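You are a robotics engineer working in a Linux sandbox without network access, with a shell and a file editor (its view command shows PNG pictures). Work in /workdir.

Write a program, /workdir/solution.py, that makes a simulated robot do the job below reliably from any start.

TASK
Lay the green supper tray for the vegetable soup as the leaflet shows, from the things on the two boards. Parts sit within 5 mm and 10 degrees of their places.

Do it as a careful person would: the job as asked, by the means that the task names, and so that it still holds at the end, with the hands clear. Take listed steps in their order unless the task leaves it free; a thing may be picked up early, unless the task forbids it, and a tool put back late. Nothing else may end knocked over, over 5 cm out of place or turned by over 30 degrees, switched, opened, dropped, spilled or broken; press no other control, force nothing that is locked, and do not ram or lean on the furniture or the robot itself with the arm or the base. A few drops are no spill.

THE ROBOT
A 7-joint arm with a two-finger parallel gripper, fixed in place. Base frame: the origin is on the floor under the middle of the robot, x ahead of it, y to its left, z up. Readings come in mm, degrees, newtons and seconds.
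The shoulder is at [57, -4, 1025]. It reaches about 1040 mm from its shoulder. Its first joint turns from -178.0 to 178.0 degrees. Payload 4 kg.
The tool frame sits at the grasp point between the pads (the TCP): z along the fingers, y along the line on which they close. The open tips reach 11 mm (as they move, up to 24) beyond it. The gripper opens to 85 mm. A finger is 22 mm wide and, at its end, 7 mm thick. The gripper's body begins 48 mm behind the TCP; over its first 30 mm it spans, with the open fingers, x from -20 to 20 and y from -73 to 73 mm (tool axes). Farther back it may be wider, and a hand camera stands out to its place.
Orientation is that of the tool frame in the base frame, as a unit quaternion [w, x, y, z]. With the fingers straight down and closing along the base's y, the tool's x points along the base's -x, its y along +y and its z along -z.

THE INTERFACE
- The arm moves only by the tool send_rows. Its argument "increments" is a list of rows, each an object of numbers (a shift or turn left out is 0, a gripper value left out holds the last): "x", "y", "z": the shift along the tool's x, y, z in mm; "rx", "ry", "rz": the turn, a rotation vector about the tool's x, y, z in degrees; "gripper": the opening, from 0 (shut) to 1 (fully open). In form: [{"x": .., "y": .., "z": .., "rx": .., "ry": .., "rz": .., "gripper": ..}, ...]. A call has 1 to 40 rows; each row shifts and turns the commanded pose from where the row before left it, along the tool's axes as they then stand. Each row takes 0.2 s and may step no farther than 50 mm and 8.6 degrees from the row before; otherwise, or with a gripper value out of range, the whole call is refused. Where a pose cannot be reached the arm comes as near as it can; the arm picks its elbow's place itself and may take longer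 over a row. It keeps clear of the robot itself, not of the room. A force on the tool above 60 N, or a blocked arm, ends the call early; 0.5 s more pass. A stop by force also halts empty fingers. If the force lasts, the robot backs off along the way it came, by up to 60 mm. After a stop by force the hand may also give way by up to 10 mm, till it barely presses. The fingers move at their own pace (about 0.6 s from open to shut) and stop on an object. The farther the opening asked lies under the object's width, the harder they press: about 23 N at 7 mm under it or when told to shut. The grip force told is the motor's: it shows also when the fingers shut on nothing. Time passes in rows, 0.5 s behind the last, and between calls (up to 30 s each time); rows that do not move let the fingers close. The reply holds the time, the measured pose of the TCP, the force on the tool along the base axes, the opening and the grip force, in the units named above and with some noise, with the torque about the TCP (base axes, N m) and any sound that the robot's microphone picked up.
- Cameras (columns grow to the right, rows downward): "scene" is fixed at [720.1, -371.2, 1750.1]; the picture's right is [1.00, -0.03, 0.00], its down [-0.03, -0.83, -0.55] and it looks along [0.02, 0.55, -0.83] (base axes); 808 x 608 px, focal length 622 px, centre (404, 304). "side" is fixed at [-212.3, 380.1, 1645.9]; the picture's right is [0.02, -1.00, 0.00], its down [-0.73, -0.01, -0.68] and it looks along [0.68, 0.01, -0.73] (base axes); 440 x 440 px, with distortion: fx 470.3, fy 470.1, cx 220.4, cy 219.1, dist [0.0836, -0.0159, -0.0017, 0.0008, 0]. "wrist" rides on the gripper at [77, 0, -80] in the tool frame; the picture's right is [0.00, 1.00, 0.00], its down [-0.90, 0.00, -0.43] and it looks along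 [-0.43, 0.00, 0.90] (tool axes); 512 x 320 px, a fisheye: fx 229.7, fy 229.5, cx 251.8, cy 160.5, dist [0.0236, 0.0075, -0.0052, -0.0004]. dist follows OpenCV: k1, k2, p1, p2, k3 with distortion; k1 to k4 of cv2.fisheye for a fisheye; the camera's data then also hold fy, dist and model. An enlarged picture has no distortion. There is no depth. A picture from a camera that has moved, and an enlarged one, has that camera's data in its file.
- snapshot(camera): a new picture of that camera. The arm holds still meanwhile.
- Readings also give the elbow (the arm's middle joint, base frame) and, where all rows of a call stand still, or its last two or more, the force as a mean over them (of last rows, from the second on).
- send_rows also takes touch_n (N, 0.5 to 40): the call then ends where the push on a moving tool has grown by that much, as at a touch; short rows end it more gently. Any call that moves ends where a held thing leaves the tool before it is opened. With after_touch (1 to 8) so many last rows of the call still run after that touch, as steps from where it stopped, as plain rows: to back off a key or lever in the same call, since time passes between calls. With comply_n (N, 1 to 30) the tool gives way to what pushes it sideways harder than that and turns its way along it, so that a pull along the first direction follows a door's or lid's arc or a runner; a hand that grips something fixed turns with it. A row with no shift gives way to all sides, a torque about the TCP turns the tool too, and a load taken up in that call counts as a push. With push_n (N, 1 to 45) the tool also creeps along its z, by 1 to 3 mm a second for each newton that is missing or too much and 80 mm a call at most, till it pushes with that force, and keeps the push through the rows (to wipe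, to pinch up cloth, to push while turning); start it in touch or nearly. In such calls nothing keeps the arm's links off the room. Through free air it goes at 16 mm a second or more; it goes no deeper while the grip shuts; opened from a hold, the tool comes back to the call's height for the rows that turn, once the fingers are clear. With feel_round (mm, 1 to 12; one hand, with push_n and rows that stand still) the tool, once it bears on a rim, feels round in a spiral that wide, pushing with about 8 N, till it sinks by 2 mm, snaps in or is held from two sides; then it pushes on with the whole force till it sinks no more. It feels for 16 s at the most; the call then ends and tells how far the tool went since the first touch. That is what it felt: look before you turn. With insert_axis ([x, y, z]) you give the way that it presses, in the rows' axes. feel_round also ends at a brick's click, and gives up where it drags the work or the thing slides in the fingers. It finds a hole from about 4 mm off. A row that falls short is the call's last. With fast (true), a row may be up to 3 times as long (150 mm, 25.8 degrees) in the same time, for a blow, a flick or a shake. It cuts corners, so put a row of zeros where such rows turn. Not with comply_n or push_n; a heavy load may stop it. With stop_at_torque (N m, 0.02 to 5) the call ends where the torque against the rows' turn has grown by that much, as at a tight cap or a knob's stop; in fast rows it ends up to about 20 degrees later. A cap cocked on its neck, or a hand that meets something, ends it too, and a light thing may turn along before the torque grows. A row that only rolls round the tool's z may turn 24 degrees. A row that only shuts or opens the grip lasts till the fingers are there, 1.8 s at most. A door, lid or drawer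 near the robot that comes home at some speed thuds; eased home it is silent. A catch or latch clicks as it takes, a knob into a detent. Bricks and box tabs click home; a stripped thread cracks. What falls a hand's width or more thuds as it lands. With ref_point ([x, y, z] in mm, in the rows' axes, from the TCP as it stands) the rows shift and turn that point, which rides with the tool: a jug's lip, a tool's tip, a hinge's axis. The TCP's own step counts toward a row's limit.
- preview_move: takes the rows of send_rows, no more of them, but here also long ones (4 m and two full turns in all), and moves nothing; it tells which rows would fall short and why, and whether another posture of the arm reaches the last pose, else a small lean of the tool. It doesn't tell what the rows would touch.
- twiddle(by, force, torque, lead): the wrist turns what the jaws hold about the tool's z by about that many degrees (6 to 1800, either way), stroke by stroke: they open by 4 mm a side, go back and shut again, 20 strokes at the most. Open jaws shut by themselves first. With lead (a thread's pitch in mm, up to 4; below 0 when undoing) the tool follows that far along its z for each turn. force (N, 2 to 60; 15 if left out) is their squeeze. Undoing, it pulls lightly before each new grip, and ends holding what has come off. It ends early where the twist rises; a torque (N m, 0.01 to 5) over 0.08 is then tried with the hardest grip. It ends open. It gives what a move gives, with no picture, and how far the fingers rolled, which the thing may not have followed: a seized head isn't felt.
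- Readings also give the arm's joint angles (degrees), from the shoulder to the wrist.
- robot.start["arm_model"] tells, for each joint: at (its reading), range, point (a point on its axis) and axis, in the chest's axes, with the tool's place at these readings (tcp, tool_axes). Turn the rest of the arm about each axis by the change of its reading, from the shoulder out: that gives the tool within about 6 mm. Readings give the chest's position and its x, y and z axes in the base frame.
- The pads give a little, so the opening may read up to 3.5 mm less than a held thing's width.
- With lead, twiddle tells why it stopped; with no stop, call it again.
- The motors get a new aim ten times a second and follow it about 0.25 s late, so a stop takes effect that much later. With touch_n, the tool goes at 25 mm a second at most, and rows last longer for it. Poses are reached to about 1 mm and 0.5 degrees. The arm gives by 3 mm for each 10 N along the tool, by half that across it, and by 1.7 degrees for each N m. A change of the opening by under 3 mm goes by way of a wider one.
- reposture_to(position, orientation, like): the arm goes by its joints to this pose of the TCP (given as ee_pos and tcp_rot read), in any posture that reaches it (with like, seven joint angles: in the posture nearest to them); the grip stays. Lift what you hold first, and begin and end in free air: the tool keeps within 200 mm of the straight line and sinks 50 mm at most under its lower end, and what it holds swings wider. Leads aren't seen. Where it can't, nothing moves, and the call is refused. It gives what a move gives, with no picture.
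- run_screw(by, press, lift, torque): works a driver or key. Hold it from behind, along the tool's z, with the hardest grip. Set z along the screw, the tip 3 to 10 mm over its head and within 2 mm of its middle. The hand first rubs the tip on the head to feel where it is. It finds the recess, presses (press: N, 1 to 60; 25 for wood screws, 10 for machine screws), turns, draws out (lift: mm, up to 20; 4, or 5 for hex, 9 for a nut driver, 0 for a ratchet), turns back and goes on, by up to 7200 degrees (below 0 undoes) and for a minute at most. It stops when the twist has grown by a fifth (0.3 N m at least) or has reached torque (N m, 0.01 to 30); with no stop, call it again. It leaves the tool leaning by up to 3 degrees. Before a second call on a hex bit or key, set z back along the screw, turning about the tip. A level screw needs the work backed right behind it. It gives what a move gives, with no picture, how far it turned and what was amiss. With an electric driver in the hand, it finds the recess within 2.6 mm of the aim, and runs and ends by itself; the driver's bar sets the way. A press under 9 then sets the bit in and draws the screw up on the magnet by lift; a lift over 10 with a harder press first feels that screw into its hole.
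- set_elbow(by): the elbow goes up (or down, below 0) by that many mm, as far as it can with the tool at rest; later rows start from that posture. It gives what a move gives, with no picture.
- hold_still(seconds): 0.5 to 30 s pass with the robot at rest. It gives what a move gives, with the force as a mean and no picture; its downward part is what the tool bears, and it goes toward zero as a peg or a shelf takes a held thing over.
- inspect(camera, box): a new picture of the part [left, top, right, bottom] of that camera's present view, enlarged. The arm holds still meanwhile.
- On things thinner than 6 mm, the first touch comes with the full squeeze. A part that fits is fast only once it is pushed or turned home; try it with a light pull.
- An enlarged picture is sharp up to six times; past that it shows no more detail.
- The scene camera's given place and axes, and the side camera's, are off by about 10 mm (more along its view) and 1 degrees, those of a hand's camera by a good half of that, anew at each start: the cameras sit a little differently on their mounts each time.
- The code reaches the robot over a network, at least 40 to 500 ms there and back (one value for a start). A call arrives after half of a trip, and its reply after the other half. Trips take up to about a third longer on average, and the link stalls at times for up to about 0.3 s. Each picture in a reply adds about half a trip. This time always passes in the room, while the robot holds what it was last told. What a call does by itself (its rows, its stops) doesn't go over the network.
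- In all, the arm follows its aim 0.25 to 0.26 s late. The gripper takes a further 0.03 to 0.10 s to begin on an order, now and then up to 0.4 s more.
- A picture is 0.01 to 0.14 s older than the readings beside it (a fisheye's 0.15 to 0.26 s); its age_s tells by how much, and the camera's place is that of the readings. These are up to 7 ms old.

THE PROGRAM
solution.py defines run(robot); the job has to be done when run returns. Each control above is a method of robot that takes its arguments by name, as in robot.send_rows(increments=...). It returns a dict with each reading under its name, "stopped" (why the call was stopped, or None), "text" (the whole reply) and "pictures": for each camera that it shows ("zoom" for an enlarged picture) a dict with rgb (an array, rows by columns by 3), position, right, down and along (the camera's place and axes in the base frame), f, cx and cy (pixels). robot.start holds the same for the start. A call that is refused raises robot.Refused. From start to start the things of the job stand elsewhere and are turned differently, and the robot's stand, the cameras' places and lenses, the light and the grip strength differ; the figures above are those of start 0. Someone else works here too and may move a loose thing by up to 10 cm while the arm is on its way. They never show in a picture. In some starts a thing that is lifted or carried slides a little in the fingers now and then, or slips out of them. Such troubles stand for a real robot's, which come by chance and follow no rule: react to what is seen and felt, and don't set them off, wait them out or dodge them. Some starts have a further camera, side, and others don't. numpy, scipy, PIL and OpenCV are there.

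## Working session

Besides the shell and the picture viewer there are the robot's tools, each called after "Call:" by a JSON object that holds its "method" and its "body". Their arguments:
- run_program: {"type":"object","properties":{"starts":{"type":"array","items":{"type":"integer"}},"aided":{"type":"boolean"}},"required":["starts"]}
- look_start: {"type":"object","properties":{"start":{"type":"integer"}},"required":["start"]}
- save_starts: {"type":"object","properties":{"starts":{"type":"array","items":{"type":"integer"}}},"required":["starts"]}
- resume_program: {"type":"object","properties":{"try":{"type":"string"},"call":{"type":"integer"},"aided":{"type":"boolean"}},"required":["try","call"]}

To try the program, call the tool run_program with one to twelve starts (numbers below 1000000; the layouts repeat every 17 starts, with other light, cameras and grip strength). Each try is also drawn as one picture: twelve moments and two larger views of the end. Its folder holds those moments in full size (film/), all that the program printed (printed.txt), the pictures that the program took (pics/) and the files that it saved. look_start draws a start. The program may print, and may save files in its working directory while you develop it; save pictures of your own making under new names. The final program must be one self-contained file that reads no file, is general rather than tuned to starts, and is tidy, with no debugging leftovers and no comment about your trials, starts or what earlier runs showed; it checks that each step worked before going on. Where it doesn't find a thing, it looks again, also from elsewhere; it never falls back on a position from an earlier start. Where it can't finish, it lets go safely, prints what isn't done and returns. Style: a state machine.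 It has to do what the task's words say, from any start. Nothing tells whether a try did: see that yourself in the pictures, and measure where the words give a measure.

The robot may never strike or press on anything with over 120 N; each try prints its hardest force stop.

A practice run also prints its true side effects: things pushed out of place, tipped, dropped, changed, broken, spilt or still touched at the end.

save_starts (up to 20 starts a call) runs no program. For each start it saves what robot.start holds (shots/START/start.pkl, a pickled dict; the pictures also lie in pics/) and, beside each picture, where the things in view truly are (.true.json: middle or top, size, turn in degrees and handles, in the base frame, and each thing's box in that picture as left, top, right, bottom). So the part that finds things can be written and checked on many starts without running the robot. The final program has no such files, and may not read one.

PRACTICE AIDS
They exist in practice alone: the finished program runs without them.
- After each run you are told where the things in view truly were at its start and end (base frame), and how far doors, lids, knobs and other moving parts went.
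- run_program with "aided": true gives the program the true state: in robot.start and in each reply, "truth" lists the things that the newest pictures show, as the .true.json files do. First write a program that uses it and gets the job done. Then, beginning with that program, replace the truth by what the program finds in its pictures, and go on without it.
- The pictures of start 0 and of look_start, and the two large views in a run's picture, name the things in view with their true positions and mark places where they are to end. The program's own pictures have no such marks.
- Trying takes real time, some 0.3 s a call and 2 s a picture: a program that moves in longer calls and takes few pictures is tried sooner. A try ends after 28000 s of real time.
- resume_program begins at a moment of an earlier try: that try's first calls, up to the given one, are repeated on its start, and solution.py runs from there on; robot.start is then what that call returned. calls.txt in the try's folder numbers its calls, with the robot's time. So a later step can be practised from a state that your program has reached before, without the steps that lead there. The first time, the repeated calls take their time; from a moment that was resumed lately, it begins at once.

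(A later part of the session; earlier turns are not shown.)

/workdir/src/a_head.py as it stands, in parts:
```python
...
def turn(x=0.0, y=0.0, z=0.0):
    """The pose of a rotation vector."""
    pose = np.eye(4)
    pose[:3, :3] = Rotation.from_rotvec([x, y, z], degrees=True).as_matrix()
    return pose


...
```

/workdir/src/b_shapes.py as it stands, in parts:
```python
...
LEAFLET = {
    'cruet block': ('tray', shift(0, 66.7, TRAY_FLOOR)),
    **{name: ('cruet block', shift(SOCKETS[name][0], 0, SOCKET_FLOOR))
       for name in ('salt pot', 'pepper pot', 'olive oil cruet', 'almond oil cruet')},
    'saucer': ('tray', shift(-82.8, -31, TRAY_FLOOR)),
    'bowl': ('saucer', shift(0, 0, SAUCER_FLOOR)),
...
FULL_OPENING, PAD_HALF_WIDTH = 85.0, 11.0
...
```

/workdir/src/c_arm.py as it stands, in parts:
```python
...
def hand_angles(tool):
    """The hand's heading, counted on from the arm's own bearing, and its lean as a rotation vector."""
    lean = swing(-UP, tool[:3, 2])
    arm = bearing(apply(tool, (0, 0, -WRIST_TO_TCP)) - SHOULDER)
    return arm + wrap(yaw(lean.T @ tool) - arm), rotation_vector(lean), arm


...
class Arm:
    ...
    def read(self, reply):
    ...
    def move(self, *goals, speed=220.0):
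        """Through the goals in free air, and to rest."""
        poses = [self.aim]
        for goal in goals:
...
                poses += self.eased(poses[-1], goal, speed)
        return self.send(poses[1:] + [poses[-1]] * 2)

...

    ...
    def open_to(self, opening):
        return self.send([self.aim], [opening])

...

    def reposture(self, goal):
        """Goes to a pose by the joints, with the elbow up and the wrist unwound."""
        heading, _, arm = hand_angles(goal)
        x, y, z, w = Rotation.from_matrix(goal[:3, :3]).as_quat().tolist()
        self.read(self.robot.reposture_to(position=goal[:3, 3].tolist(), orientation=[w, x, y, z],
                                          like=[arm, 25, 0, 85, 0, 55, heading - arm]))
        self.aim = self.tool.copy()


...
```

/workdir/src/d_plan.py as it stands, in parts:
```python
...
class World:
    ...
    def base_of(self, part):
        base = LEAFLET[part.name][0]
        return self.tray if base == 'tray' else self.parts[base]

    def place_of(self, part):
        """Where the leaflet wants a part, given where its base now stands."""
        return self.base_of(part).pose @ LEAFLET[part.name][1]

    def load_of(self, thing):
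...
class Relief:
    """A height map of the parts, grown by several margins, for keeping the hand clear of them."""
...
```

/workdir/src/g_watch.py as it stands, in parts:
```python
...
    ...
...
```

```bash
    fallen = {'pot': [turn(y=90)], 'cruet': [turn(y=90)], 'toast': [turn(x=90)]}
    return [shift()] + fallen.get(shape.kind, [])


class Watcher:
    """Moves the hand camera about and keeps the world's things up to date from its pictures."""

    def __init__(self, robot, arm, world):
        self.robot, self.arm, self.world = robot, arm, world
        self.lens = robot.start['pictures']['wrist']
        self.mount, self.white = shift(), np.full(3, 200.0)

    def picture(self, target, radius):
        """An enlarged picture of all within a radius of the target, from where the hand is."""
        local = apply(inverse(self.arm.tool @ CAMERA_IN_TOOL @ self.mount), target)
        centre, focal = np.array([self.lens['cx'], self.lens['cy']]), self.lens['f']
        limits = centre - [0.78 * focal, centre[1]], centre + [0.78 * focal, 0.68 * focal]
        middle = centre + focal * np.radians(angle_between(local, UP)) * unit(local[:2])
        middle = np.clip(middle, limits[0] + 30, limits[1] - 30)
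        half = focal * np.arctan(radius / np.linalg.norm(local))
        part = np.clip([middle - half, middle + half], *limits).astype(int).ravel().tolist()
        picture = Picture(self.robot.inspect(camera='wrist', box=part)['pictures']['zoom'], self.arm.gap)
        picture.pose, picture.white = picture.given @ self.mount, self.white
        return picture

    def viewpoint(self, target, away, aside=0, slant=0):
        """A clear pose within reach from which the camera sees the target; None if there is none."""
        relief, hand = Relief(self.world), hand_shape(round(self.arm.gap)).points
        changes = product((0, -25, 25, -50, 50, -80, 80), (0, 10, 20, 30, 40, -15), (0, 40, 80))
        for turned, steeper, farther in sorted(changes, key=lambda c: abs(c[0]) / 2 + abs(c[1]) + c[2] / 5):
            tool = downward(bearing(target) + aside + turned, SIGHT_PITCH + slant + steeper)
            tool = shift(*(target - apply(tool @ SIGHT, (0, 0, away + farther)))) @ tool
            if reach_margin(tool) > 8 and relief.above(apply(tool, hand), -1) > 10:
                return tool
        return None

    def views(self, target, away, ways=((0, 0),), radius=None):
        """Pictures of a target from each (aside, slant) that the arm can take."""
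        pictures = []
        for way in ways:
            tool = self.viewpoint(target, away, *way)
            if tool is not None:
                self.arm.travel(Relief(self.world), tool)
                pictures.append(self.picture(target, radius or 0.62 * away))
        return pictures

    def all_round(self, target, away):
        return self.views(target, away, ((0, 0), (-60, 18), (60, 18)))

    # ------------------------------------------------------------ the first survey

    def tray_in(self, pictures, centre, radius):
        return search(Thing('tray', TRAY, shift()), pictures, [],
                      lambda spots: np.full(len(spots), self.world.table), centre, radius)

    def glimpse_tray(self):
        """Roughly where the tray is: by the fixed camera, or else by looking round with the hand."""
        rows, columns = self.robot.start['pictures']['scene']['rgb'].shape[:2]
        scene = Picture(self.robot.inspect(camera='scene', box=[0, 0, columns, rows])['pictures']['zoom'])
        scene.white = white_of([scene])
        match = self.tray_in([scene], SHOULDER + [350, 0, 0], 800)
        for direction in (0, 40, -40, 80, -80):
            if match.colour > 0.55 and match.edges > 0.25:
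                return match.thing
            spot = apply(turn(z=direction), (600, 0, self.world.table))
            self.arm.reposture(self.viewpoint(spot, 420))
            pictures = self.views(spot, 420, radius=1000)
            pictures[0].white = white_of(pictures)
            match = self.tray_in(pictures, spot, 400)
        raise Setback('the green tray is not to be seen')

    def survey(self, stagger):
        """Calibrates the hand camera on the tablecloth, then finds the tray, the boards and the parts."""
        world = self.world
        glimpse = self.glimpse_tray()
        self.arm.reposture(self.viewpoint(glimpse.middle, 340, 0, 14))
        self.arm.open_to(FULL_OPENING)
        along = glimpse.pose[:3, 0] * np.sign(np.cross(glimpse.middle, glimpse.pose[:3, 0])[2])
        pictures = []
        for sideways, aside, slant in ((-330, 10, 10), (0, -70, -10), (0, 0, 10), (0, 70, 0), (330, 0, 10)):
            target = glimpse.middle + along * (sideways + stagger)
            pictures += self.views(target, 340, [(aside + stagger / 4, slant)], radius=1000)
        self.white = white_of(pictures)
        for picture in pictures:
            picture.white = self.white
        calibration = calibrate(pictures, world.table)
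        if calibration is None:
            raise Setback('the pictures of the tablecloth do not agree')
        self.mount, world.table = calibration
        match = self.tray_in(pictures, glimpse.middle, 130)
        if not match.good:
            raise Setback('the green tray is not where it was glimpsed')
        world.tray, world.boards, world.ribs, world.parts = match.thing, [], [], {}
        if world.tray.pose[:3, 1] @ world.tray.middle < 0:    # the diner sits on the robot's side
            world.tray.pose = world.tray.pose @ turn(z=180)
        self.find_boards(pictures)
        self.find_parts()

    def find_boards(self, pictures):
        world = self.world
        for _ in range(2):
            match = search(Thing('board', BOARD, shift()), pictures, [],
                           lambda spots: np.where(vacant(spots, world.supports, 90), world.table, np.nan),
                           world.tray.middle, 520, keep=6)
            if match.edges < 0.4 or match.colour < 0.25:
                raise Setback('a board is not to be seen')
            world.boards.append(match.thing)

    def find_parts(self):
        world = self.world
        scenes = [(board, self.views(board.middle, 320, ((0, 0), (50, 15), (-50, 15)))) for board in world.boards]
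        for name, shape in SHAPES.items():
            part, others = Thing(name, shape, shift()), world.others(None)
            matches = []
            for board, pictures in scenes:
                if not any(match.good and match.edges > 0.55 for match in matches):
                    def floor(spots):
                        return np.where(vacant(spots, [board], 0), np.nan, self.free_floor(spots, others))

                    matches.append(search(part, pictures, others, floor, board.middle, 170))
            match = best_of(matches)
            part.pose = match.thing.pose
            if not match.good and not self.find(part, [thing.middle for thing in world.supports]):
                raise Setback(f'the {name} is not to be seen')
            world.parts[name] = part
            if shape is TOAST:
                world.ribs.append(Thing('ribs', RIBS, part.pose))
            scenes.sort(key=lambda scene: distance(scene[0].pose, part.pose))

    # ------------------------------------------------------------ keeping track

    def free_floor(self, spots, others):
        return np.where(vacant(spots, others, 6), self.world.floor(spots), np.nan)

    def confirm(self, thing, pictures):
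        """Fits a resting thing anew, where it was or as far off as someone may have pushed it."""
        others = self.world.others(thing)
        match = track(thing, pictures, others, thing.sliding)
        if match.edges < SURE or not match.good:
            def floor(spots):
                return np.full(len(spots), self.world.table) if thing.shape is TRAY else self.free_floor(spots, others)

            elsewhere = search(thing, pictures, others, floor, thing.middle, 115, keep=3)
            if elsewhere.good and (not match.good or elsewhere.quality > match.quality + 0.05):
                match = elsewhere
        if match.good:
            pose = match.thing.pose
            if thing.period == 180 and pose[:3, 0] @ thing.pose[:3, 0] < 0:
                pose = pose @ turn(z=180)
            self.world.put(thing, pose)
        return match.good

    def doubtful(self, thing, pictures):
        """Whether pictures that should show a thing well do not."""
        match = judge(thing, pictures, self.world.others(thing))
        return match.sight > 0.55 * len(pictures) and match.edges < 0.33

    def refresh(self, pictures, but=None):
        """Follows up every thing that the pictures show to have left its spot."""
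        for thing in [self.world.tray, *self.world.others(but)]:
            if self.doubtful(thing, pictures) and not self.confirm(thing, pictures) and thing.shape is not TRAY:
                self.find(thing, [thing.middle])

    def settle(self, part):
        """A close look from three sides at a part that may lean; tells whether it was seen."""
        pictures, others = self.all_round(part.middle, 240), self.world.others(part)
        match = track(part, pictures, others, LOOSE)
        if match.good:
            part.pose = match.thing.pose
            corners = apply(part.pose, part.shape.corners)
            sunk = corners[:, 2].min() - self.world.floor(corners).max()
            if part.lean < 3 and abs(sunk) < 3:
                level = shift(*part.middle) @ swing(part.pose[:3, 2], UP) @ shift(*-part.middle) @ part.pose
                part.pose = shift(z=self.world.floor(corners).max() - level[2, 3]) @ level
                part.pose = refine(part, pictures, others, part.sliding).pose
            self.refresh(pictures, but=part)
        return match.good

    def find(self, part, spots):
        """Looks for a part, standing or fallen, about each spot in turn; tells whether it was found."""
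        others = self.world.others(part)
        relief = Relief(self.world, without=part)
        floors = (lambda points: self.free_floor(points, others),
                  lambda points: np.where(vacant(points, others, 6), np.nan,
                                          np.maximum(relief.top(points), self.world.floor(points))))
        for spot in spots:
            spot = np.append(spot[:2], self.world.table + 20)
            pictures = self.all_round(spot, 310)
            matches = []
            for floor, pose in product(floors, lying_poses(part.shape)):
                if not any(match.good and match.edges > 0.6 for match in matches):
                    matches.append(search(replace(part, pose=pose), pictures, others, floor, spot, 170, loose=True))
            match = best_of(matches)
            if match.quality > 0.42:
                was, part.pose = part.pose, match.thing.pose
                if self.settle(part):
                    return True
                part.pose = was
        return False
EOF
cat > src/h_job.py <<'EOF'


# ---------------------------------------------------------------- the job

MAX_SETBACKS = 7                   # for each part, and for the survey
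AIM, TOLERANCE = 2.8, 4.4          # how well a part is to be laid; how far off it may stay at last
AIM_ANGLE, TOLERANCE_ANGLE = 5, 8.5


class Job:
    """The state machine: each state is a method that returns the next one."""

    def __init__(self, robot):
        self.robot, self.arm, self.world = robot, Arm(robot), World(TABLE_HEIGHT)
        self.watcher = Watcher(robot, self.arm, self.world)
        self.todo = list(LEAFLET)
        self.setbacks, self.layings = Counter(), Counter()
        self.part = self.plan = None
        self.pictures = []       # of the part as it stands
        self.source = None       # the tool's pose when it took the part
        self.held = None         # the part's pose in the tool's frame, while it is in the hand
        self.way_out = []        # poses that take the fingers clear of the part
        self.trail = []          # spots where a dropped part may lie
        self.reviews = 0

    def run(self):
        state = self.survey
        while state:
            try:
                state = state()
            except (Setback, self.robot.Refused) as trouble:
                name = self.part.name if self.part else 'survey'
                print(f'{name}: {trouble}')
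                self.setbacks[name] += 1
                if state in (self.give_up, self.withdraw):
                    state = self.withdraw if state == self.give_up else self.report
                else:
                    state = self.recover if self.setbacks[name] < MAX_SETBACKS else self.give_up

    # ------------------------------------------------------------ states

    def survey(self):
        self.watcher.survey(stagger=(0, 60, -60)[self.setbacks['survey'] % 3])
        return self.next_step

    def next_step(self):
        if not self.todo:
            return self.review
        self.part = self.world.parts[self.todo[0]]
        return self.look

    def look(self):
        """Finds the part as it now stands; it is either laid, or to be picked."""
        part, watcher = self.part, self.watcher
        self.arm.tidy_elbow(self.world.table + 230)
        self.arm.open_to(FULL_OPENING)
        self.pictures = watcher.views(part.middle, 240)
        if self.trail or not watcher.confirm(part, self.pictures):
            near = [part.middle + offset for offset in circle(180, 0, count=4)]
            if not watcher.find(part, self.trail + [part.middle] + near):
                raise Setback('it is not to be seen')
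            self.trail, self.pictures = [], []
        else:
            watcher.refresh(self.pictures, but=part)
        if self.is_laid(part):
            self.todo.remove(part.name)
            return self.next_step
        if self.layings[part.name] >= MAX_SETBACKS:
            return self.give_up
        return self.choose_grasp

    def choose_grasp(self):
        plans = plans_for(self.world, self.part)
        for plan in plans[2 * (self.setbacks[self.part.name] // 2):][:12]:
            pick = self.part.pose @ plan.grasp.tool
            place = self.world.place_of(self.part) @ plan.twist @ plan.grasp.tool
            if plan.score > -15 and self.arm.can_follow([shift(z=70) @ pick, pick, shift(z=70) @ pick,
                                                         shift(z=70) @ place, place]):
                self.plan = plan
                return self.reach
        raise Setback('the hand cannot get at it')

    def reach(self):
        """Over the part, a second look, and down round it."""
        arm, part, grasp = self.arm, self.part, self.plan.grasp
        arm.open_to(grasp.opening)
        arm.travel(Relief(self.world), self.way_from(part.pose @ grasp.tool)[-1])
        picture, was = self.watcher.picture(part.middle, part.shape.radius + 45), part.pose
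        if not self.watcher.confirm(part, [picture]) or self.has_moved(part, was):
            raise Setback('it is no longer where it was')
        part.pose = refine(part, self.pictures + [picture], self.world.others(part), part.sliding).pose
        pick = part.pose @ grasp.tool
        backed, hover = self.way_from(pick)
        arm.settle(hover)
        self.way_out = [hover]
        if not arm.feel(backed, 5, 4):
            raise Setback('the fingers met something on the way down')
        self.way_out = [backed, hover]
        arm.settle(backed)
        if not arm.feel(pick, 3, 4) and distance(arm.tool, pick) > 2.5:
            raise Setback('the fingers met something beside it')
        return self.grip

    def grip(self):
        arm, part, grasp = self.arm, self.part, self.plan.grasp
        self.source = arm.tool.copy()
        arm.open_to(grasp.width - 3.5 if part.shape is TOAST else 0)
        if not self.holds() or arm.gap > grasp.width + 5:
            raise Setback(f'the fingers closed to {arm.gap:.0f} mm, not {grasp.width:.0f}')
        x, _, z = (inverse(arm.tool) @ part.pose @ grasp.tool)[:3, 3]
        self.held = shift(x, 0, z) @ inverse(grasp.tool) @ grasp.tilt
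        self.trail = [part.middle]
        self.way_out = [shift(z=32) @ arm.aim]
        arm.move(*self.way_out, speed=80)
        self.watch_hand()
        return self.carry

    def carry(self):
        """To above the place, where it looks at the part in the hand and at what it is to stand on."""
        arm, part, base = self.arm, self.part, self.world.base_of(self.part)
        self.way_out = []
        for _ in range(3):
            over = self.over(self.seat())
            self.carry_to(over)
            arm.settle(over)
            picture = self.watch_hand()
            if judge(base, [picture], self.world.others(base)).edges < 0.3:
                was = base.pose
                self.watcher.confirm(base, [self.watcher.picture(base.middle, 1000)])
                if not self.has_moved(base, was):
                    base.pose = was
            if distance(self.over(self.seat()), over) < 12:
                return self.set_down
        raise Setback('it keeps shifting')

    def set_down(self):
        arm, part = self.arm, self.part
        # After a setback it tries a little to one side, a new one each time.
        misses = self.setbacks[part.name, 'rim']
        seat = shift(*apply(turn(z=137 * misses), (1.3 * (misses > 1), 0, 0))) @ self.seat()
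        self.way_out = [self.over(seat)]
        arm.settle(self.over(seat))
        untouched = arm.feel(shift(z=4) @ seat, 3, 3) and arm.feel(shift(z=-6) @ seat, 1, 2.5)
        self.check_hold()
        if untouched:
            raise Setback('nothing bears it at its place')
        if abs(arm.tool[2, 3] - seat[2, 3]) > 2.5:
            self.watch_hand()
            if arm.tool[2, 3] - self.seat()[2, 3] > 3.5:
                self.setbacks[part.name, 'rim'] += 1
                raise Setback('it stops short of its place')
        return self.release

    def release(self):
        goal = self.world.place_of(self.part) @ self.plan.twist
        self.let_go(goal)
        self.part.pose = self.world.place_of(self.part)
        self.layings[self.part.name] += 1
        return self.look

    def review(self):
        """A last look at the whole tray; what is no longer in its place is laid again."""
        world, watcher = self.world, self.watcher
        self.part, self.reviews = world.tray, self.reviews + 1
        pictures = watcher.all_round(world.tray.middle, 300)
        watcher.confirm(world.tray, pictures)
        unseen = [name for name in LEAFLET if not watcher.confirm(world.parts[name], pictures)
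                  and not watcher.settle(world.parts[name])]
        self.todo = [name for name in LEAFLET
                     if name in unseen or not self.lies_within(world.parts[name], TOLERANCE, TOLERANCE_ANGLE)]
        if self.todo and self.reviews < 3 and not any(world.load_of(world.parts[name]) for name in self.todo):
            return self.next_step
        return self.withdraw

    def recover(self):
        """Back to free air, and on from where things now stand."""
        arm = self.arm
        if self.part is None:
            return self.survey
        if self.part is self.world.tray:
            return self.review
        if self.held is not None and self.holds():
            arm.move(*self.way_out or [shift(z=20) @ arm.aim], speed=80)
            return self.put_back if self.setbacks[self.part.name] % 3 == 0 else self.carry
        if self.held is not None:
            self.trail = [(arm.tool[:3, 3] + self.trail[0]) / 2, self.trail[0], arm.tool[:3, 3]]
            self.held, self.way_out = None, [shift(z=40) @ arm.aim]
        elif self.way_out:
            arm.open_to(self.plan.grasp.opening)
        self.leave()
        return self.look

    def put_back(self):
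        """Returns the part to where it was taken from, to start afresh."""
        arm, grasp = self.arm, self.plan.grasp
        self.carry_to(shift(z=35) @ self.source)
        self.way_out = [arm.aim]
        arm.feel(shift(z=-3) @ self.source, 1.5, 2.5)
        self.check_hold()
        self.let_go(self.source @ inverse(grasp.tool))
        self.part.pose = self.source @ inverse(grasp.tool)
        return self.look

    def give_up(self):
        if self.held is not None and self.holds():
            self.arm.move(shift(z=20) @ self.arm.aim, speed=80)
            self.put_back()
        return self.withdraw

    def withdraw(self):
        """Takes the hand clear of everything."""
        arm = self.arm
        if self.held is not None and self.holds():
            arm.feel(shift(z=self.world.table - arm.aim[2, 3]) @ arm.aim, 2, 2.5)
        if self.held is not None or self.way_out:
            arm.open_to(self.plan.grasp.opening)
        self.leave()
        arm.move(shift(z=max(0, self.world.table + 230 - arm.aim[2, 3])) @ arm.aim)
        return self.report

    def report(self):
        print('Not done: ' + ', '.join(self.todo) + '.' if self.todo else 'The tray is laid.')

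    # ------------------------------------------------------------ what the states share

    def lies_within(self, part, length, angle):
        off, turned = self.world.misplacement(part)
        return off <= length and turned <= angle

    def is_laid(self, part):
        """The more often a part has been laid, the less closely it has to lie."""
        patience = min(max(self.layings[part.name] - 1, 0) / 2, 1)
        return self.lies_within(part, AIM + patience * (TOLERANCE - AIM),
                                AIM_ANGLE + patience * (TOLERANCE_ANGLE - AIM_ANGLE))

    @staticmethod
    def has_moved(thing, was):
        return np.linalg.norm(thing.middle - apply(was, thing.shape.middle)) > 4.5 or \
            thing.turns and abs(wrap(yaw(thing.pose) - yaw(was))) > 5

    def way_from(self, tool):
        """Out of a grasp along the pads, then up till the hand is above the part."""
        backed = backed_off(tool)
        lowest = apply(backed, hand_shape(round(self.arm.gap)).corners)[:, 2].min()
        top = apply(self.part.pose, self.part.shape.corners)[:, 2].max()
        return [backed, shift(z=max(8, top + 14 - lowest)) @ backed]

    def leave(self):
        way, self.way_out = self.way_out, []
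        if way and not self.arm.move(*way, speed=70):
            raise Setback('the hand cannot back off')

    def holds(self):
        return self.arm.squeeze > 2.5 and self.arm.gap > max(1.5, self.plan.grasp.width - 7)

    def check_hold(self):
        if not self.holds():
            raise Setback('it slipped out of the fingers')

    def carry_to(self, goal):
        """Leaves room for the part to slide down in the fingers."""
        points = apply(self.held, self.part.shape.points)
        sagged = points - 8 * self.arm.aim[2, :3]
        try:
            self.arm.travel(Relief(self.world, without=self.part), goal, np.vstack([points, sagged]), speed=150)
        finally:
            self.check_hold()

    def watch_hand(self):
        """Measures how the part now lies between the pads."""
        arm, part = self.arm, self.part
        self.check_hold()
        part.pose = arm.tool @ self.held
        picture = self.watcher.picture(part.middle, part.shape.radius + 25)
        pads = arm.tool @ shift(z=fingertip(arm.gap) - 8)
        pads = pads @ turn(y=np.degrees(np.arctan2(-pads[2, 0], -pads[2, 2])))
        pinched = self.plan.grasp.width < 5
        spread = np.array([1, 0.4, 7, 1.5 if pinched else 0.5, 1.5 if part.shape is TOAST else 4, 1.5 if pinched else 0.7])
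        for widening in (1, (5, 2, 2, 3, 5, 3)):
            match = track(part, [picture], self.world.others(part), spread * widening, pads)
            if match.good and match.edges > 0.5:
                part.pose = match.thing.pose
                self.held = inverse(arm.tool) @ part.pose
                return picture
        raise Setback('it is not to be seen in the hand')

    def drop(self, goal):
        """How far the hand has to follow a part that it holds tilted, as that settles about its lowest point."""
        corners, tilt = self.part.shape.corners, self.plan.grasp.tilt
        lowest = corners[apply(tilt, corners)[:, 2].argmin()]
        return goal[:3, :3] @ (apply(tilt, lowest) - lowest)

    def seat(self):
        """The tool's pose at which the held part touches down on its place."""
        goal = self.world.place_of(self.part) @ self.plan.twist
        return shift(*-self.drop(goal)) @ goal @ self.plan.grasp.tilt @ inverse(self.held)

    def over(self, seat):
        base = self.world.base_of(self.part)
        return shift(z=base.shape.height + 18 - LEAFLET[self.part.name][1][2, 3]) @ seat

    def let_go(self, goal):
        arm, opening, drop = self.arm, release_opening(self.plan.grasp), self.drop(goal)
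        self.held, self.trail = None, []
        if np.linalg.norm(drop) > 1:
            arm.open_to(opening - 5)
            arm.send([shift(*drop * share) @ arm.aim for share in np.arange(1, 9) / 8],
                     np.linspace(opening - 5, opening + 3, 8))
        else:
            arm.open_to(opening)
        self.part.pose = goal
        self.way_out = self.way_from(arm.aim)
        self.leave()


def run(robot):
    Job(robot).run()
EOF
python - <<'EOF'
s=open('/workdir/src/c_arm.py').read()
s=s.replace('''class Arm:
''','''class Setback(Exception):
    """A step has not worked."""


class Arm:
''')
s=s.replace('''    def settle(self, goal, within=0.5):''','''    def travel(self, relief, goal, load=np.empty((0, 3)), speed=220.0):
        """Over everything to the goal; load holds the points of a carried thing, in the tool's frame."""
        riding = np.vstack([hand_shape(round(self.gap)).points, load])
        if not self.move(*relief.route(self.aim, goal, riding), speed=speed):
            raise Setback(self.stopped or 'the arm fell short')

    def settle(self, goal, within=0.5):''')
s=s.replace('''            if not self.move(goal):
                return False
        self.aim = goal
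        return True
''','''            if not self.move(goal, speed=80):
                raise Setback(self.stopped or 'the arm fell short')
        self.aim = goal
''')
s=s.replace('''    def can_follow(self, goals):
''','''    def can_follow(self, goals):
        """Whether the arm, from its present posture, reaches all along the way through the goals."""
''')
s+='''
    def tidy_elbow(self, height):
        """Brings back an elbow that has drifted sideways, at a safe height."""
        if abs(self.joints[2]) > 40 and self.move(shift(z=max(0, height - self.aim[2, 3])) @ self.aim):
            self.reposture(self.aim)
'''
s=s.replace('''        poses = [self.aim]
        for goal in goals:
            poses += self.eased(poses[-1], goal, speed)
''','''        poses = [self.aim]
        for goal in goals:
            if not np.allclose(goal, poses[-1]):
                poses += self.eased(poses[-1], goal, speed)
''')
open('/workdir/src/c_arm.py','w').write(s)
s=open('/workdir/src/a_head.py').read()
s=s.replace("from dataclasses","from collections import Counter\nfrom dataclasses",1)
open('/workdir/src/a_head.py','w').write(s)
EOF
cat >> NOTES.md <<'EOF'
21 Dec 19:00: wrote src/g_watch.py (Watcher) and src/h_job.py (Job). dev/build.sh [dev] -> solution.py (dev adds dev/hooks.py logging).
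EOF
cat > dev/hooks.py <<'EOF'


# ---- DEV HOOKS
import pickle, time, traceback
NAMES={'cruet block':'cruet block','salt pot':'salt pot','pepper pot':'pepper pot','olive oil cruet':'olive oil cruet','almond oil cruet':'almond oil cruet','yellow saucer':'saucer','yellow bowl':'bowl','toast rack':'toast rack','yellow spoon':'spoon','green supper tray':'tray'}
DEV=dict(pics=[],lines=[],truth=[],t=0,job=None,state='',trace=[])
def dlog(*a): DEV['lines'].append(f"{DEV['t']:6.1f} "+' '.join(str(x) for x in a))
def terr(th):
    c=[t for t in DEV['truth'] if NAMES.get(t['name'])==th.name or (t['name']=='toast half' and th.shape is TOAST)]
    if not c: return ''
    mid=apply(th.pose,(0,0,{'spoon':11,'saucer':10,'tray':8}.get(th.shape.kind,th.shape.height/2))); t=min(c,key=lambda t:np.linalg.norm(mid-t['centre']))
    return f"ERR {(mid-t['centre']).round(1)} tilt {th.lean:.0f}/{t['tilt']}"+(f" yaw {wrap(yaw(th.pose)-t['yaw']+(90 if th.shape.kind=='rack' else 0),180):.1f}" if th.turns else '')
def wrapf(owner,name,after):
    f=owner[name] if isinstance(owner,dict) else getattr(owner,name)
    def g(*a,**k):
        t=time.process_time(); r=f(*a,**k); after(r,time.process_time()-t,*a,**k); return r
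    if isinstance(owner,dict): owner[name]=g
    else: setattr(owner,name,g)
def _read(r,dt,arm,reply):
    DEV['t']=reply['time']; DEV['truth']=reply.get('truth') or DEV['truth']
    DEV['trace'].append((reply['time'],DEV['state'],arm.tool.copy(),arm.gap,arm.squeeze,arm.force,arm.joints,reply.get('truth')))
    extra=[l for l in reply['text'].split('\n') if not l.startswith(('time','ee_pos','tcp_rot','contact_f','moment','finger_gap','grasp_f','joint','elbow','chest','stopped in row','mean force'))]
    if extra or reply['stopped']: dlog('   !!',(reply['stopped'] or '')[:70],str(extra)[:200],reply['ee_pos'],reply['contact_force'])
wrapf(Arm,'read',_read)
def _pic(p,dt,w,*a):
    DEV['pics'].append(dict(t=DEV['t'],state=DEV['state'],jpg=cv2.imencode('.jpg',p.rgb,[1,95,cv2.IMWRITE_JPEG_SAMPLING_FACTOR,cv2.IMWRITE_JPEG_SAMPLING_FACTOR_444])[1],given=p.given,f=p.focal,c=p.centre,gap=w.arm.gap,tool=w.arm.tool.copy(),mount=w.mount,white=w.white,truth=DEV['truth'],table=w.world.table,
        things=[(t.name,t.pose.copy()) for t in w.world.supports+w.world.others(None)])); dlog('   pic',len(DEV['pics'])-1)
wrapf(Watcher,'picture',_pic)
def _m(tag):
    def f(m,dt,th,pics,*a,**k):
        if tag=='search' or not any(fr.name=='search' for fr in traceback.extract_stack()):
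            dlog(f"   {tag} {th.name} n{len(pics)} {m.edges:.2f}/{m.colour:.2f}/{m.sight:.1f}",'' if m.good else 'NOTGOOD',f"at {m.thing.middle.round(1)} lean {m.thing.lean:.0f}"+(f" moved {np.linalg.norm(m.thing.middle-th.middle):.1f}" if tag=='track' else ''),terr(m.thing),f'{dt:.1f}s')
    return f
wrapf(globals(),'search',_m('search')); wrapf(globals(),'track',_m('track'))
wrapf(globals(),'calibrate',lambda r,dt,*a:dlog('   calibrate',None if r is None else (r[0][:3,3].round(1),rotation_vector(r[0]).round(2),round(r[1],1))))
wrapf(Arm,'can_follow',lambda r,dt,*a:r or dlog('   CANNOT FOLLOW'))
wrapf(Arm,'reposture',lambda r,dt,a,g:dlog('   reposture',np.round(a.joints)))
wrapf(Watcher,'doubtful',lambda r,dt,w,th,p:r and dlog('   DOUBT',th.name))
def _state(name):
    f=getattr(Job,name)
    def g(self):
        DEV['state']=f"{self.part.name if self.part else ''} {name}"; a=self.arm; x=''
        if name=='reach': x=f"score {self.plan.score:.1f} pick {hand_angles(self.part.pose@self.plan.grasp.tool)[0]:.0f} {hand_angles(self.part.pose@self.plan.grasp.tool)[1].round()} place {hand_angles(self.world.place_of(self.part)@self.plan.twist@self.plan.grasp.tool)[0]:.0f}"
        if name=='release': x=f"seat err {(a.tool[:3,3]-self.seat()[:3,3]).round(1)} F {a.force}"
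        if name in('next_step','choose_grasp') and self.part and self.part.name in LEAFLET: x=f"misplaced {np.round(self.world.misplacement(self.part),1)} {terr(self.part)}"
        if name!='next_step' or x: dlog(DEV['state'],f'gap {a.gap} sq {a.squeeze}',x)
        try: return f(self)
        except (Setback,self.robot.Refused) as e: dlog('SETBACK',e); raise
    setattr(Job,name,g)
for _n in 'survey next_step look choose_grasp reach grip carry set_down release review recover put_back give_up withdraw'.split(): _state(_n)
def run(robot):
    job=Job(robot)
    try: job.run()
    finally:
        if job.world.tray and len(job.world.parts)==12: dlog('FINAL',[(n[:6],*np.round(job.world.misplacement(job.world.parts[n]),1).tolist()) for n in LEAFLET])
        print('t',DEV['t'],'cpu',round(time.process_time()),'relaid',[n for n,k in job.layings.items() if k>1])
        open('log.txt','w').write('\n'.join(DEV['lines'])+'\n'); pickle.dump(DEV['pics'],open('pics.pkl','wb')); pickle.dump(DEV['trace'],open('trace.pkl','wb'))
EOF
cat > dev/build.sh <<'EOF'
#!/bin/sh
cd /workdir; cat src/[a-z]_*.py > solution.py; [ "$1" = dev ] && cat dev/hooks.py >> solution.py; python -c "import solution" 
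EOF
sh dev/build.sh dev
cat > dev/tmp.py <<'EOF'
from dev.lib import *
for r in SURVEYS:
    e=load(r)[-1]; p=Picture(e['pic']); p.white=white_of([p]); t=time.time()
    m=search(Thing('tray',TRAY,shift()),[p],[],lambda s:np.full(len(s),730.),SHOULDER+[350,0,0],800)
    T=[q for q in e['truth'] if 'supper' in q['name']][0]
    print(r[-7:],p.white.round(),f'{m.edges:.2f} {m.colour:.2f}',(m.thing.middle-T['centre']).round(),round(wrap(yaw(m.thing.pose)-T['yaw'],180)),round(time.time()-t,1))
EOF
python -m dev.tmp
```

```text
start22 [198. 200. 213.] 0.47 0.88 [-12. -14.  -1.] 1 5.6
start24 [200. 187. 184.] 0.38 0.82 [ 15. -11.  -1.] 0 4.8
start25 [196. 193. 208.] 0.47 0.87 [  5. -35.  -1.] 1 5.2
start26 [220. 209. 216.] 0.81 0.91 [-20.  29.  -1.] 0 5.6
start27 [218. 214. 215.] 0.43 0.75 [ 17. -50.  -1.] 0 5.4
start28 [233. 215. 220.] 0.49 0.84 [ 14. -36.  -1.] 0 5.5
start29 [212. 203. 204.] 0.61 0.86 [11. 35. -1.] -1 4.5
start30 [192. 187. 196.] 0.67 0.87 [  9. -21.  -1.] -1 5.1
start31 [209. 202. 201.] 0.57 0.93 [-12. -15.  -1.] 0 5.3
start32 [221. 206. 203.] 0.38 0.86 [25.  6. -1.] -1 4.6
```

Call:
{"method": "run_program", "body": {"starts": [1], "aided": true}}

```text
start 1: the program ran to its end; ended at 491 s after 223 calls; force stops 0; side effects: none; picture: runs/012_start1/film.png
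truly, at the start (base frame, mm): green supper tray middle [498.0, 321.0, 738.0], turned -45.0 degrees; cruet block middle [806.0, 157.0, 752.0], turned -44.0 degrees; olive oil cruet middle [693.0, 163.0, 797.0], turned -44.0 degrees; salt pot middle [644.0, 113.0, 769.0], turned -44.0 degrees; pepper pot middle [743.0, 114.0, 769.0], turned -44.0 degrees; almond oil cruet middle [694.0, 64.0, 797.0], turned -44.0 degrees; yellow saucer middle [261.0, 663.0, 749.0], turned -49.0 degrees; yellow bowl middle [359.0, 553.0, 766.0], turned -49.0 degrees; toast rack middle [277.0, 482.0, 754.0], turned 41.0 degrees; toast half middle [771.0, -25.0, 768.0], turned -44.0 degrees; toast half middle [796.0, 0.0, 768.0], turned -44.0 degrees; toast half middle [822.0, 26.0, 768.0], turned -44.0 degrees; yellow spoon middle [190.0, 580.0, 750.0], turned -49.0 degrees; beech board middle [279.0, 584.0, 734.0], turned -49.0 degrees
truly, at the end (base frame, mm): green supper tray middle [498.0, 321.0, 738.0], turned -45.0 degrees; cruet block middle [547.0, 368.0, 747.0], turned 134.0 degrees; olive oil cruet middle [496.0, 420.0, 798.0], turned -75.0 degrees; salt pot middle [530.0, 387.0, 770.0], turned -16.0 degrees; pepper pot middle [564.0, 350.0, 770.0], turned -45.0 degrees; almond oil cruet middle [597.0, 317.0, 798.0], turned -75.0 degrees; yellow saucer middle [422.0, 358.0, 744.0], turned -109.0 degrees; yellow bowl middle [359.0, 553.0, 766.0], turned -49.0 degrees; toast rack middle [277.0, 482.0, 754.0], turned 41.0 degrees; toast half middle [771.0, -25.0, 768.0], turned -44.0 degrees; toast half middle [796.0, 0.0, 768.0], turned -44.0 degrees; toast half middle [822.0, 26.0, 768.0], turned -44.0 degrees; yellow spoon middle [190.0, 580.0, 750.0], turned -49.0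 degrees; beech board middle [279.0, 584.0, 734.0], turned -49.0 degrees; soup bowl middle [618.0, 575.0, 758.0], turned -45.0 degrees; soup spoon middle [638.0, 557.0, 768.0], turned -48.0 degrees
saucer: it found no way there; nothing moved
saucer: it found no way there; nothing moved
saucer: it found no way there; nothing moved
saucer: it found no way there; nothing moved
saucer: it found no way there; nothing moved
saucer: it found no way there; nothing moved
saucer: it found no way there; nothing moved
Not done: saucer, bowl, toast rack, far toast, middle toast, near toast, spoon.
t 490.8 cpu 110 relaid []
```

```bash
cd /workdir; grep -v "   pic" runs/012_start1/log.txt | cut -c1-190 | head -150
```

```text
   0.0  survey gap 85.1 sq 0.1 
   0.0    search tray n1 0.49/0.85/1.0  at [518.  297.4 737.3] lean 0 ERR [ 20.  -23.6  -0. ] tilt 0/0 yaw -0.0 3.7s
  10.5    reposture [ 16.   9. -22. 122.  14.  26. -18.]
  33.1    calibrate (array([ 2.2, -0.2, -3.2]), array([ 0.45, -0.15,  0.26]), 730.9)
  33.1    search tray n5 0.87/0.95/4.0  at [497.9 321.2 738.3] lean 0 ERR [-0.1  0.2  0.9] tilt 0/0 yaw -0.3 5.4s
  33.1    search board n5 0.69/0.52/2.9  at [775.1  90.1 735.4] lean 0  10.4s
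  33.1    search board n5 0.73/0.41/3.1  at [279.4 584.1 735.4] lean 0  9.2s
  95.9    search cruet block n3 0.85/0.77/3.0  at [806.2 157.7 752.9] lean 0 ERR [0.2 0.7 0.9] tilt 0/0 yaw -0.4 4.4s
  95.9    search bowl n3 0.00/0.00/0.0 NOTGOOD at [ 0.  0. 27.] lean 0 ERR [-359. -553. -739.] tilt 0/0 1.5s
  95.9    search bowl n3 0.91/0.83/3.0  at [358.5 553.3 766.9] lean 0 ERR [-0.5  0.3  0.9] tilt 0/0 3.0s
  95.9    search saucer n3 0.79/0.89/3.0  at [260.9 663.1 748.7] lean 0 ERR [-0.1  0.1  0.9] tilt 0/0 1.5s
  95.9    search toast rack n3 0.65/0.82/3.0  at [277.1 482.4 755.4] lean 0 ERR [0.1 0.4 1.4] tilt 0/0 yaw -0.2 3.8s
  95.9    search olive oil cruet n3 0.00/0.00/0.0 NOTGOOD at [ 0.  0. 58.] lean 0 ERR [-693. -163. -739.] tilt 0/0 1.8s
  95.9    search olive oil cruet n3 0.68/0.76/3.0  at [692.8 163.8 797.9] lean 0 ERR [-0.2  0.8  0.9] tilt 0/0 1.7s
  95.9    search almond oil cruet n3 0.70/0.86/3.0  at [693.7  64.5 797.9] lean 0 ERR [-0.3  0.5  0.9] tilt 0/0 1.6s
  95.9    search far toast n3 0.64/0.79/3.0  at [821.2  26.8 768.9] lean 0 ERR [-0.8  0.8  0.9] tilt 0/0 yaw -0.7 2.6s
  95.9    search middle toast n3 0.61/0.77/3.0  at [796.2   1.1 768.9] lean 0 ERR [0.2 1.1 0.9] tilt 0/0 yaw -0.8 2.9s
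  95.9    search near toast n3 0.56/0.66/3.0  at [771.2 -24.3 768.9] lean 0 ERR [0.2 0.7 0.9] tilt 0/0 yaw -0.7 2.7s
  95.9    search pepper pot n3 0.64/0.62/3.0  at [743.2 114.7 770.4] lean 0 ERR [0.2 0.7 1.4] tilt 0/0 1.5s
  95.9    search salt pot n3 0.60/0.76/3.0  at [644.  113.7 770.4] lean 0 ERR [0.  0.7 1.4] tilt 0/0 1.5s
  95.9    search spoon n3 0.00/0.00/0.0 NOTGOOD at [ 0.  0. 14.] lean 0 ERR [-190. -580. -739.] tilt 0/23 yaw 49.0 4.7s
  95.9    search spoon n3 0.90/0.80/3.0  at [191.  578.8 753.9] lean 0 ERR [ 1.  -1.2  0.9] tilt 0/23 yaw -0.2 3.6s
  95.9 cruet block look gap 85.1 sq 0.0 
 133.8    track cruet block n1 0.85/0.56/1.0  at [806.4 157.8 752.9] lean 0 moved 0.3 ERR [0.4 0.8 0.9] tilt 0/0 yaw -0.4 0.5s
 133.8 cruet block choose_grasp gap 85.1 sq 0.0 misplaced [335.4   0.8] ERR [0.4 0.8 0.9] tilt 0/0 yaw -0.4
 133.8 cruet block reach gap 85.1 sq 0.0 score 21.3 pick -44 [-14. -14.   0.] place 135
 141.6    track cruet block n1 0.83/0.59/1.0  at [806.1 157.5 752.9] lean 0 moved 0.5 ERR [0.1 0.5 0.9] tilt 0/0 yaw -0.5 0.6s
 154.6 cruet block grip gap 66.1 sq 0.1 
 158.4    track cruet block n1 0.90/0.59/0.8  at [806.  156.9 783.4] lean 0 moved 0.3 ERR [-0.  -0.1  0.4] tilt 0/0 yaw 0.3 0.7s
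 158.4 cruet block carry gap 54.2 sq 20.4 
 177.6    track cruet block n1 0.93/0.55/0.8  at [545.  368.8 777.6] lean 0 moved 0.6 ERR [ 0.  -0.2  0.6] tilt 0/0 yaw -0.1 0.4s
 177.6 cruet block set_down gap 54.2 sq 20.6 
 187.1    !! stopped in row 7: the force on the tool changed by as much as was aske [] [567.6, 346.5, 768.4] [-0.4, -0.2, 0.4]
 187.1 cruet block release gap 54.2 sq 21.1 seat err [ 0.9 -0.1  0.2] F [-0.4 -0.2  0.4]
 190.4 cruet block look gap 61.4 sq 0.1 
 197.9    track cruet block n1 0.95/0.57/1.0  at [546.6 368.6 747.1] lean 0 moved 1.3 ERR [-0.4  0.6  0.1] tilt 0/0 yaw 0.4 0.5s
 197.9 cruet block next_step gap 85.0 sq 0.0 misplaced [1.7 0.3] ERR [-0.4  0.6  0.1] tilt 0/0 yaw 0.4
 197.9 salt pot look gap 85.0 sq 0.0 
 203.1    track salt pot n1 0.91/0.86/1.0  at [644.2 113.8 770.4] lean 0 moved 0.2 ERR [0.2 0.8 1.4] tilt 0/0 0.5s
 203.1 salt pot choose_grasp gap 85.0 sq 0.1 misplaced [295.   0.] ERR [0.2 0.8 1.4] tilt 0/0
 203.1 salt pot reach gap 85.0 sq 0.1 score 27.8 pick 0 [0. 0. 0.] place 29
 210.3    track salt pot n1 0.66/0.65/1.0  at [644.5 113.7 770.4] lean 0 moved 0.3 ERR [0.5 0.7 1.4] tilt 0/0 0.4s
 210.3    search salt pot n1 0.23/0.70/1.0 NOTGOOD at [611.2 113.5 770.4] lean 0 ERR [-32.8   0.5   1.4] tilt 0/0 0.5s
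 224.2 salt pot grip gap 45.2 sq 0.0 
 227.3    track salt pot n1 0.73/0.63/0.7  at [644.2 113.5 801.4] lean 1 moved 0.8 ERR [-0.8  0.5  0.4] tilt 1/0 0.6s
 227.3 salt pot carry gap 30.7 sq 20.9 
 237.8    track salt pot n1 0.84/0.76/0.7  at [529.9 386.2 808.7] lean 0 moved 0.5 ERR [-1.1  0.2 -0.3] tilt 0/0 0.4s
 237.8 salt pot set_down gap 30.7 sq 20.8 
 247.8    !! stopped in row 6: the force on the tool changed by as much as was aske [] [529.6, 386.4, 790.9] [-0.4, 0.1, 0.9]
 247.8 salt pot release gap 30.7 sq 20.7 seat err [-0.5  1.   0.7] F [-0.4  0.1  0.9]
 251.7 salt pot look gap 38.0 sq 0.1 
 255.2    track salt pot n1 0.92/0.92/1.0  at [530.  387.6 770.1] lean 0 moved 1.9 ERR [0.  0.6 0.1] tilt 0/0 0.5s
 255.2 salt pot next_step gap 85.4 sq 0.0 misplaced [1.9 0. ] ERR [0.  0.6 0.1] tilt 0/0
 255.2 pepper pot look gap 85.4 sq 0.0 
 260.8    track pepper pot n1 0.74/0.57/1.0  at [743.  115.  770.4] lean 0 moved 0.3 ERR [0.  1.  1.4] tilt 0/0 0.5s
 260.8 pepper pot choose_grasp gap 85.4 sq 0.0 misplaced [296.9   0. ] ERR [0.  1.  1.4] tilt 0/0
 260.8 pepper pot reach gap 85.4 sq 0.0 score 25.7 pick -0 [-0. -0.  0.] place -1
 268.9    track pepper pot n1 0.84/0.40/1.0  at [743.5 114.6 770.4] lean 0 moved 0.6 ERR [0.5 0.6 1.4] tilt 0/0 0.4s
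 280.8 pepper pot grip gap 45.3 sq 0.2 
 283.9    track pepper pot n1 0.86/0.34/0.7  at [743.4 114.6 801.4] lean 0 moved 1.6 ERR [-0.6  0.6 -0.6] tilt 0/0 0.5s
 283.9 pepper pot carry gap 30.9 sq 20.8 
 293.7    track pepper pot n1 0.84/0.57/0.7  at [563.3 351.5 808.6] lean 0 moved 0.3 ERR [-0.7  0.5 -0.4] tilt 0/1 0.6s
 293.7 pepper pot set_down gap 30.9 sq 21.2 
 299.6    !! stopped in row 7: the force on the tool changed by as much as was aske [] [563.7, 349.9, 791.0] [0.9, 0.8, 0.3]
 299.6 pepper pot release gap 30.9 sq 21.2 seat err [-0.1 -1.2 -0.3] F [0.9 0.8 0.3]
 303.4 pepper pot look gap 38.0 sq 0.0 
 307.6    track pepper pot n1 0.77/0.74/1.0  at [564.1 350.4 770.1] lean 0 moved 1.2 ERR [0.1 0.4 0.1] tilt 0/0 0.4s
 307.6 pepper pot next_step gap 85.0 sq 0.0 misplaced [1.2 0. ] ERR [0.1 0.4 0.1] tilt 0/0
 307.6 olive oil cruet look gap 85.0 sq 0.0 
 312.2    track olive oil cruet n1 0.81/0.59/1.0  at [692.8 163.8 797.9] lean 0 moved 0.0 ERR [-0.2  0.8  0.9] tilt 0/0 0.4s
 312.2 olive oil cruet choose_grasp gap 85.0 sq 0.0 misplaced [323.9   0. ] ERR [-0.2  0.8  0.9] tilt 0/0
 312.2 olive oil cruet reach gap 85.0 sq 0.0 score 34.8 pick 15 [0. 0. 0.] place -16
 318.3    track olive oil cruet n1 0.80/0.53/1.0  at [693.2 163.6 797.9] lean 0 moved 0.5 ERR [0.2 0.6 0.9] tilt 0/0 0.4s
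 333.1 olive oil cruet grip gap 49.9 sq 0.0 
 336.7    track olive oil cruet n1 0.77/0.68/0.8  at [692.9 164.2 830.5] lean 0 moved 0.2 ERR [-0.1  0.2  0.5] tilt 0/0 0.7s
 336.7 olive oil cruet carry gap 35.7 sq 20.9 
 345.8    track olive oil cruet n1 0.75/0.72/0.8  at [495.3 420.7 836.1] lean 0 moved 0.2 ERR [-0.7 -0.3  0.1] tilt 0/0 0.6s
 345.8 olive oil cruet set_down gap 35.7 sq 21.0 
 351.1    !! stopped in row 4: the force on the tool changed by as much as was aske [] [495.5, 420.2, 811.6] [-0.5, -0.6, -0.8]
 351.1 olive oil cruet release gap 35.7 sq 19.7 seat err [-0.1 -0.3  1.2] F [-0.5 -0.6 -0.8]
 355.6 olive oil cruet look gap 43.1 sq 0.1 
 360.9    track olive oil cruet n1 0.79/0.75/1.0  at [495.7 420.7 797.6] lean 0 moved 0.2 ERR [-0.3  0.7 -0.4] tilt 0/0 0.5s
 360.9 olive oil cruet next_step gap 85.0 sq 0.1 misplaced [0.2 0. ] ERR [-0.3  0.7 -0.4] tilt 0/0
 360.9 almond oil cruet look gap 85.0 sq 0.1 
 366.9    track almond oil cruet n1 0.83/0.79/1.0  at [694.1  64.7 797.9] lean 0 moved 0.4 ERR [0.1 0.7 0.9] tilt 0/0 0.5s
 366.9 almond oil cruet choose_grasp gap 85.0 sq 0.0 misplaced [269.6   0. ] ERR [0.1 0.7 0.9] tilt 0/0
 366.9 almond oil cruet reach gap 85.0 sq 0.0 score 34.8 pick 15 [0. 0. 0.] place -16
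 373.8    track almond oil cruet n1 0.73/0.86/1.0  at [694.   64.9 797.9] lean 0 moved 0.2 ERR [0.  0.9 0.9] tilt 0/0 0.5s
 385.9 almond oil cruet grip gap 50.5 sq 0.1 
 389.2    track almond oil cruet n1 0.79/0.79/0.8  at [694.1  63.7 829.7] lean 0 moved 0.3 ERR [ 0.1 -0.3  0.7] tilt 0/0 0.6s
 389.2 almond oil cruet carry gap 36.0 sq 20.7 
 399.6    track almond oil cruet n1 0.82/0.81/0.8  at [597.9 317.1 836.1] lean 0 moved 0.8 ERR [-0.1  0.1  0.1] tilt 0/0 0.6s
 399.6 almond oil cruet set_down gap 36.0 sq 20.6 
 410.0    !! stopped in row 7: the force on the tool changed by as much as was aske [] [597.6, 317.1, 812.4] [-0.6, -1.0, 0.0]
 410.0 almond oil cruet release gap 36.0 sq 20.7 seat err [-0.5  1.1  0.7] F [-0.6 -1.   0. ]
 414.6 almond oil cruet look gap 43.5 sq 0.0 
 419.3    track almond oil cruet n1 0.81/0.78/1.0  at [597.  317.6 797.6] lean 0 moved 1.3 ERR [ 0.   0.6 -0.4] tilt 0/0 0.5s
 419.3 almond oil cruet next_step gap 85.2 sq 0.0 misplaced [1.3 0. ] ERR [ 0.   0.6 -0.4] tilt 0/0
 419.3 saucer look gap 85.2 sq 0.0 
 426.1    track saucer n1 0.76/0.92/1.0  at [260.9 663.3 748.7] lean 0 moved 0.2 ERR [-0.1  0.3  0.9] tilt 0/0 0.6s
 426.1 saucer choose_grasp gap 85.2 sq 0.1 misplaced [343.1   0. ] ERR [-0.1  0.3  0.9] tilt 0/0
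 426.1 saucer reach gap 85.2 sq 0.1 score 24.3 pick 150 [ 39. -22.   0.] place 90
 436.2    track saucer n1 0.85/0.95/0.8  at [259.3 662.3 748.7] lean 0 moved 1.8 ERR [-1.7 -0.7  0.9] tilt 0/0 0.6s
 449.4 saucer grip gap 17.0 sq 0.1 
 452.6    track saucer n1 0.95/0.97/0.8  at [259.2 662.7 769.8] lean 13 moved 1.2 ERR [-0.7 -0.   1. ] tilt 13/14 0.7s
 452.6 saucer carry gap 4.1 sq 18.5 
 464.5    track saucer n1 0.90/0.88/0.8  at [420.1 356.6 778.5] lean 13 moved 0.8 ERR [-0.6  0.6  0.7] tilt 13/14 0.6s
 464.5 saucer set_down gap 4.1 sq 17.8 
 473.1    !! stopped in row 9: the force on the tool changed by as much as was aske [] [357.2, 357.4, 780.4] [-1.2, -0.5, -0.3]
 473.1 saucer release gap 4.1 sq 18.6 seat err [ 1.2 -0.  -1.5] F [-1.2 -0.5 -0.3]
 479.2 saucer look gap 19.4 sq 0.2 
 482.4 SETBACK it found no way there; nothing moved
 482.4 saucer recover gap 19.4 sq 0.0 
 482.4 saucer look gap 19.4 sq 0.0 
 483.6 SETBACK it found no way there; nothing moved
 483.6 saucer recover gap 19.4 sq 0.0 
 483.6 saucer look gap 19.4 sq 0.0 
 484.7 SETBACK it found no way there; nothing moved
 484.7 saucer recover gap 19.4 sq 0.0 
 484.7 saucer look gap 19.4 sq 0.0 
 485.9 SETBACK it found no way there; nothing moved
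 485.9 saucer recover gap 19.4 sq 0.1 
 485.9 saucer look gap 19.4 sq 0.1 
 487.1 SETBACK it found no way there; nothing moved
 487.1 saucer recover gap 19.4 sq 0.0 
 487.1 saucer look gap 19.4 sq 0.0 
 488.3 SETBACK it found no way there; nothing moved
 488.3 saucer recover gap 19.4 sq 0.1 
 488.3 saucer look gap 19.4 sq 0.1 
 489.5 SETBACK it found no way there; nothing moved
 489.5 saucer give_up gap 19.4 sq 0.0 
 489.5 saucer withdraw gap 19.4 sq 0.0 
 490.8 FINAL [('cruet ', 1.7, 0.3), ('salt p', 1.9, 0.0), ('pepper', 1.2, 0.0), ('olive ', 0.2, 0.0), ('almond', 1.3, 0.0), ('saucer', 0.0, 0.0), ('bowl', 203.9, 0.0), ('toast ', 394.9, 86.1
```

```bash
cd /workdir; python - <<'EOF'
s=open('src/c_arm.py').read()
a=s.index('    def reposture(self')
s=s[:a]+'''    def reposture(self, goal):
        """Goes to a high pose by the joints, with the elbow up and the wrist unwound; else by the straight way."""
        heading, _, arm = hand_angles(goal)
        x, y, z, w = Rotation.from_matrix(goal[:3, :3]).as_quat().tolist()
        try:
            self.read(self.robot.reposture_to(position=goal[:3, 3].tolist(), orientation=[w, x, y, z],
                                              like=[arm, 25, 0, 85, 0, 55, heading - arm]))
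            self.aim = self.tool.copy()
        except self.robot.Refused:
            self.move(goal)

    @property
    def askew(self):
        """Whether the elbow has drifted far to one side."""
        return abs(self.joints[2]) > 40
'''
open('src/c_arm.py','w').write(s)
s=open('src/h_job.py').read()
s=s.replace('''        self.arm.tidy_elbow(self.world.table + 230)
        self.arm.open_to(FULL_OPENING)
''','''        watcher.tidy_arm(part.middle)
        self.arm.open_to(FULL_OPENING)
''')
open('src/h_job.py','w').write(s)
s=open('src/g_watch.py').read()
s=s.replace('''    def all_round(self''','''    def tidy_arm(self, target):
        """Brings a stray elbow back, high above the target."""
        high = self.viewpoint(target, 350) if self.arm.askew else None
        if high is not None:
            self.arm.travel(Relief(self.world), high)
            self.arm.reposture(high)

    def all_round(self''')
open('src/g_watch.py','w').write(s)
s=open('src/d_plan.py').read()
s=s.replace('''        return self.base_of(part).pose @ LEAFLET[part.name][1]
''','''        base = self.base_of(part)
        reverse = base is not self.tray and base.pose[:3, 0] @ self.place_of(base)[:3, 0] < 0
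        return base.pose @ turn(z=180 * (reverse and base.turns)) @ LEAFLET[part.name][1]
''')
open('src/d_plan.py','w').write(s)
EOF
sh dev/build.sh dev
cat > dev/log.sh <<'EOF'
#!/bin/sh
# short view of a run's log
grep -v "   pic\| look gap\| grip gap\| carry gap\| set_down gap\|as much as was\|choose_grasp" $1/log.txt | sed 's/gap [0-9.]* sq [0-9.]*//; s/ at \[[^]]*\]//; s/  */ /g' | cut -c1-${2:-170}
EOF
```

```text
(no output)
```

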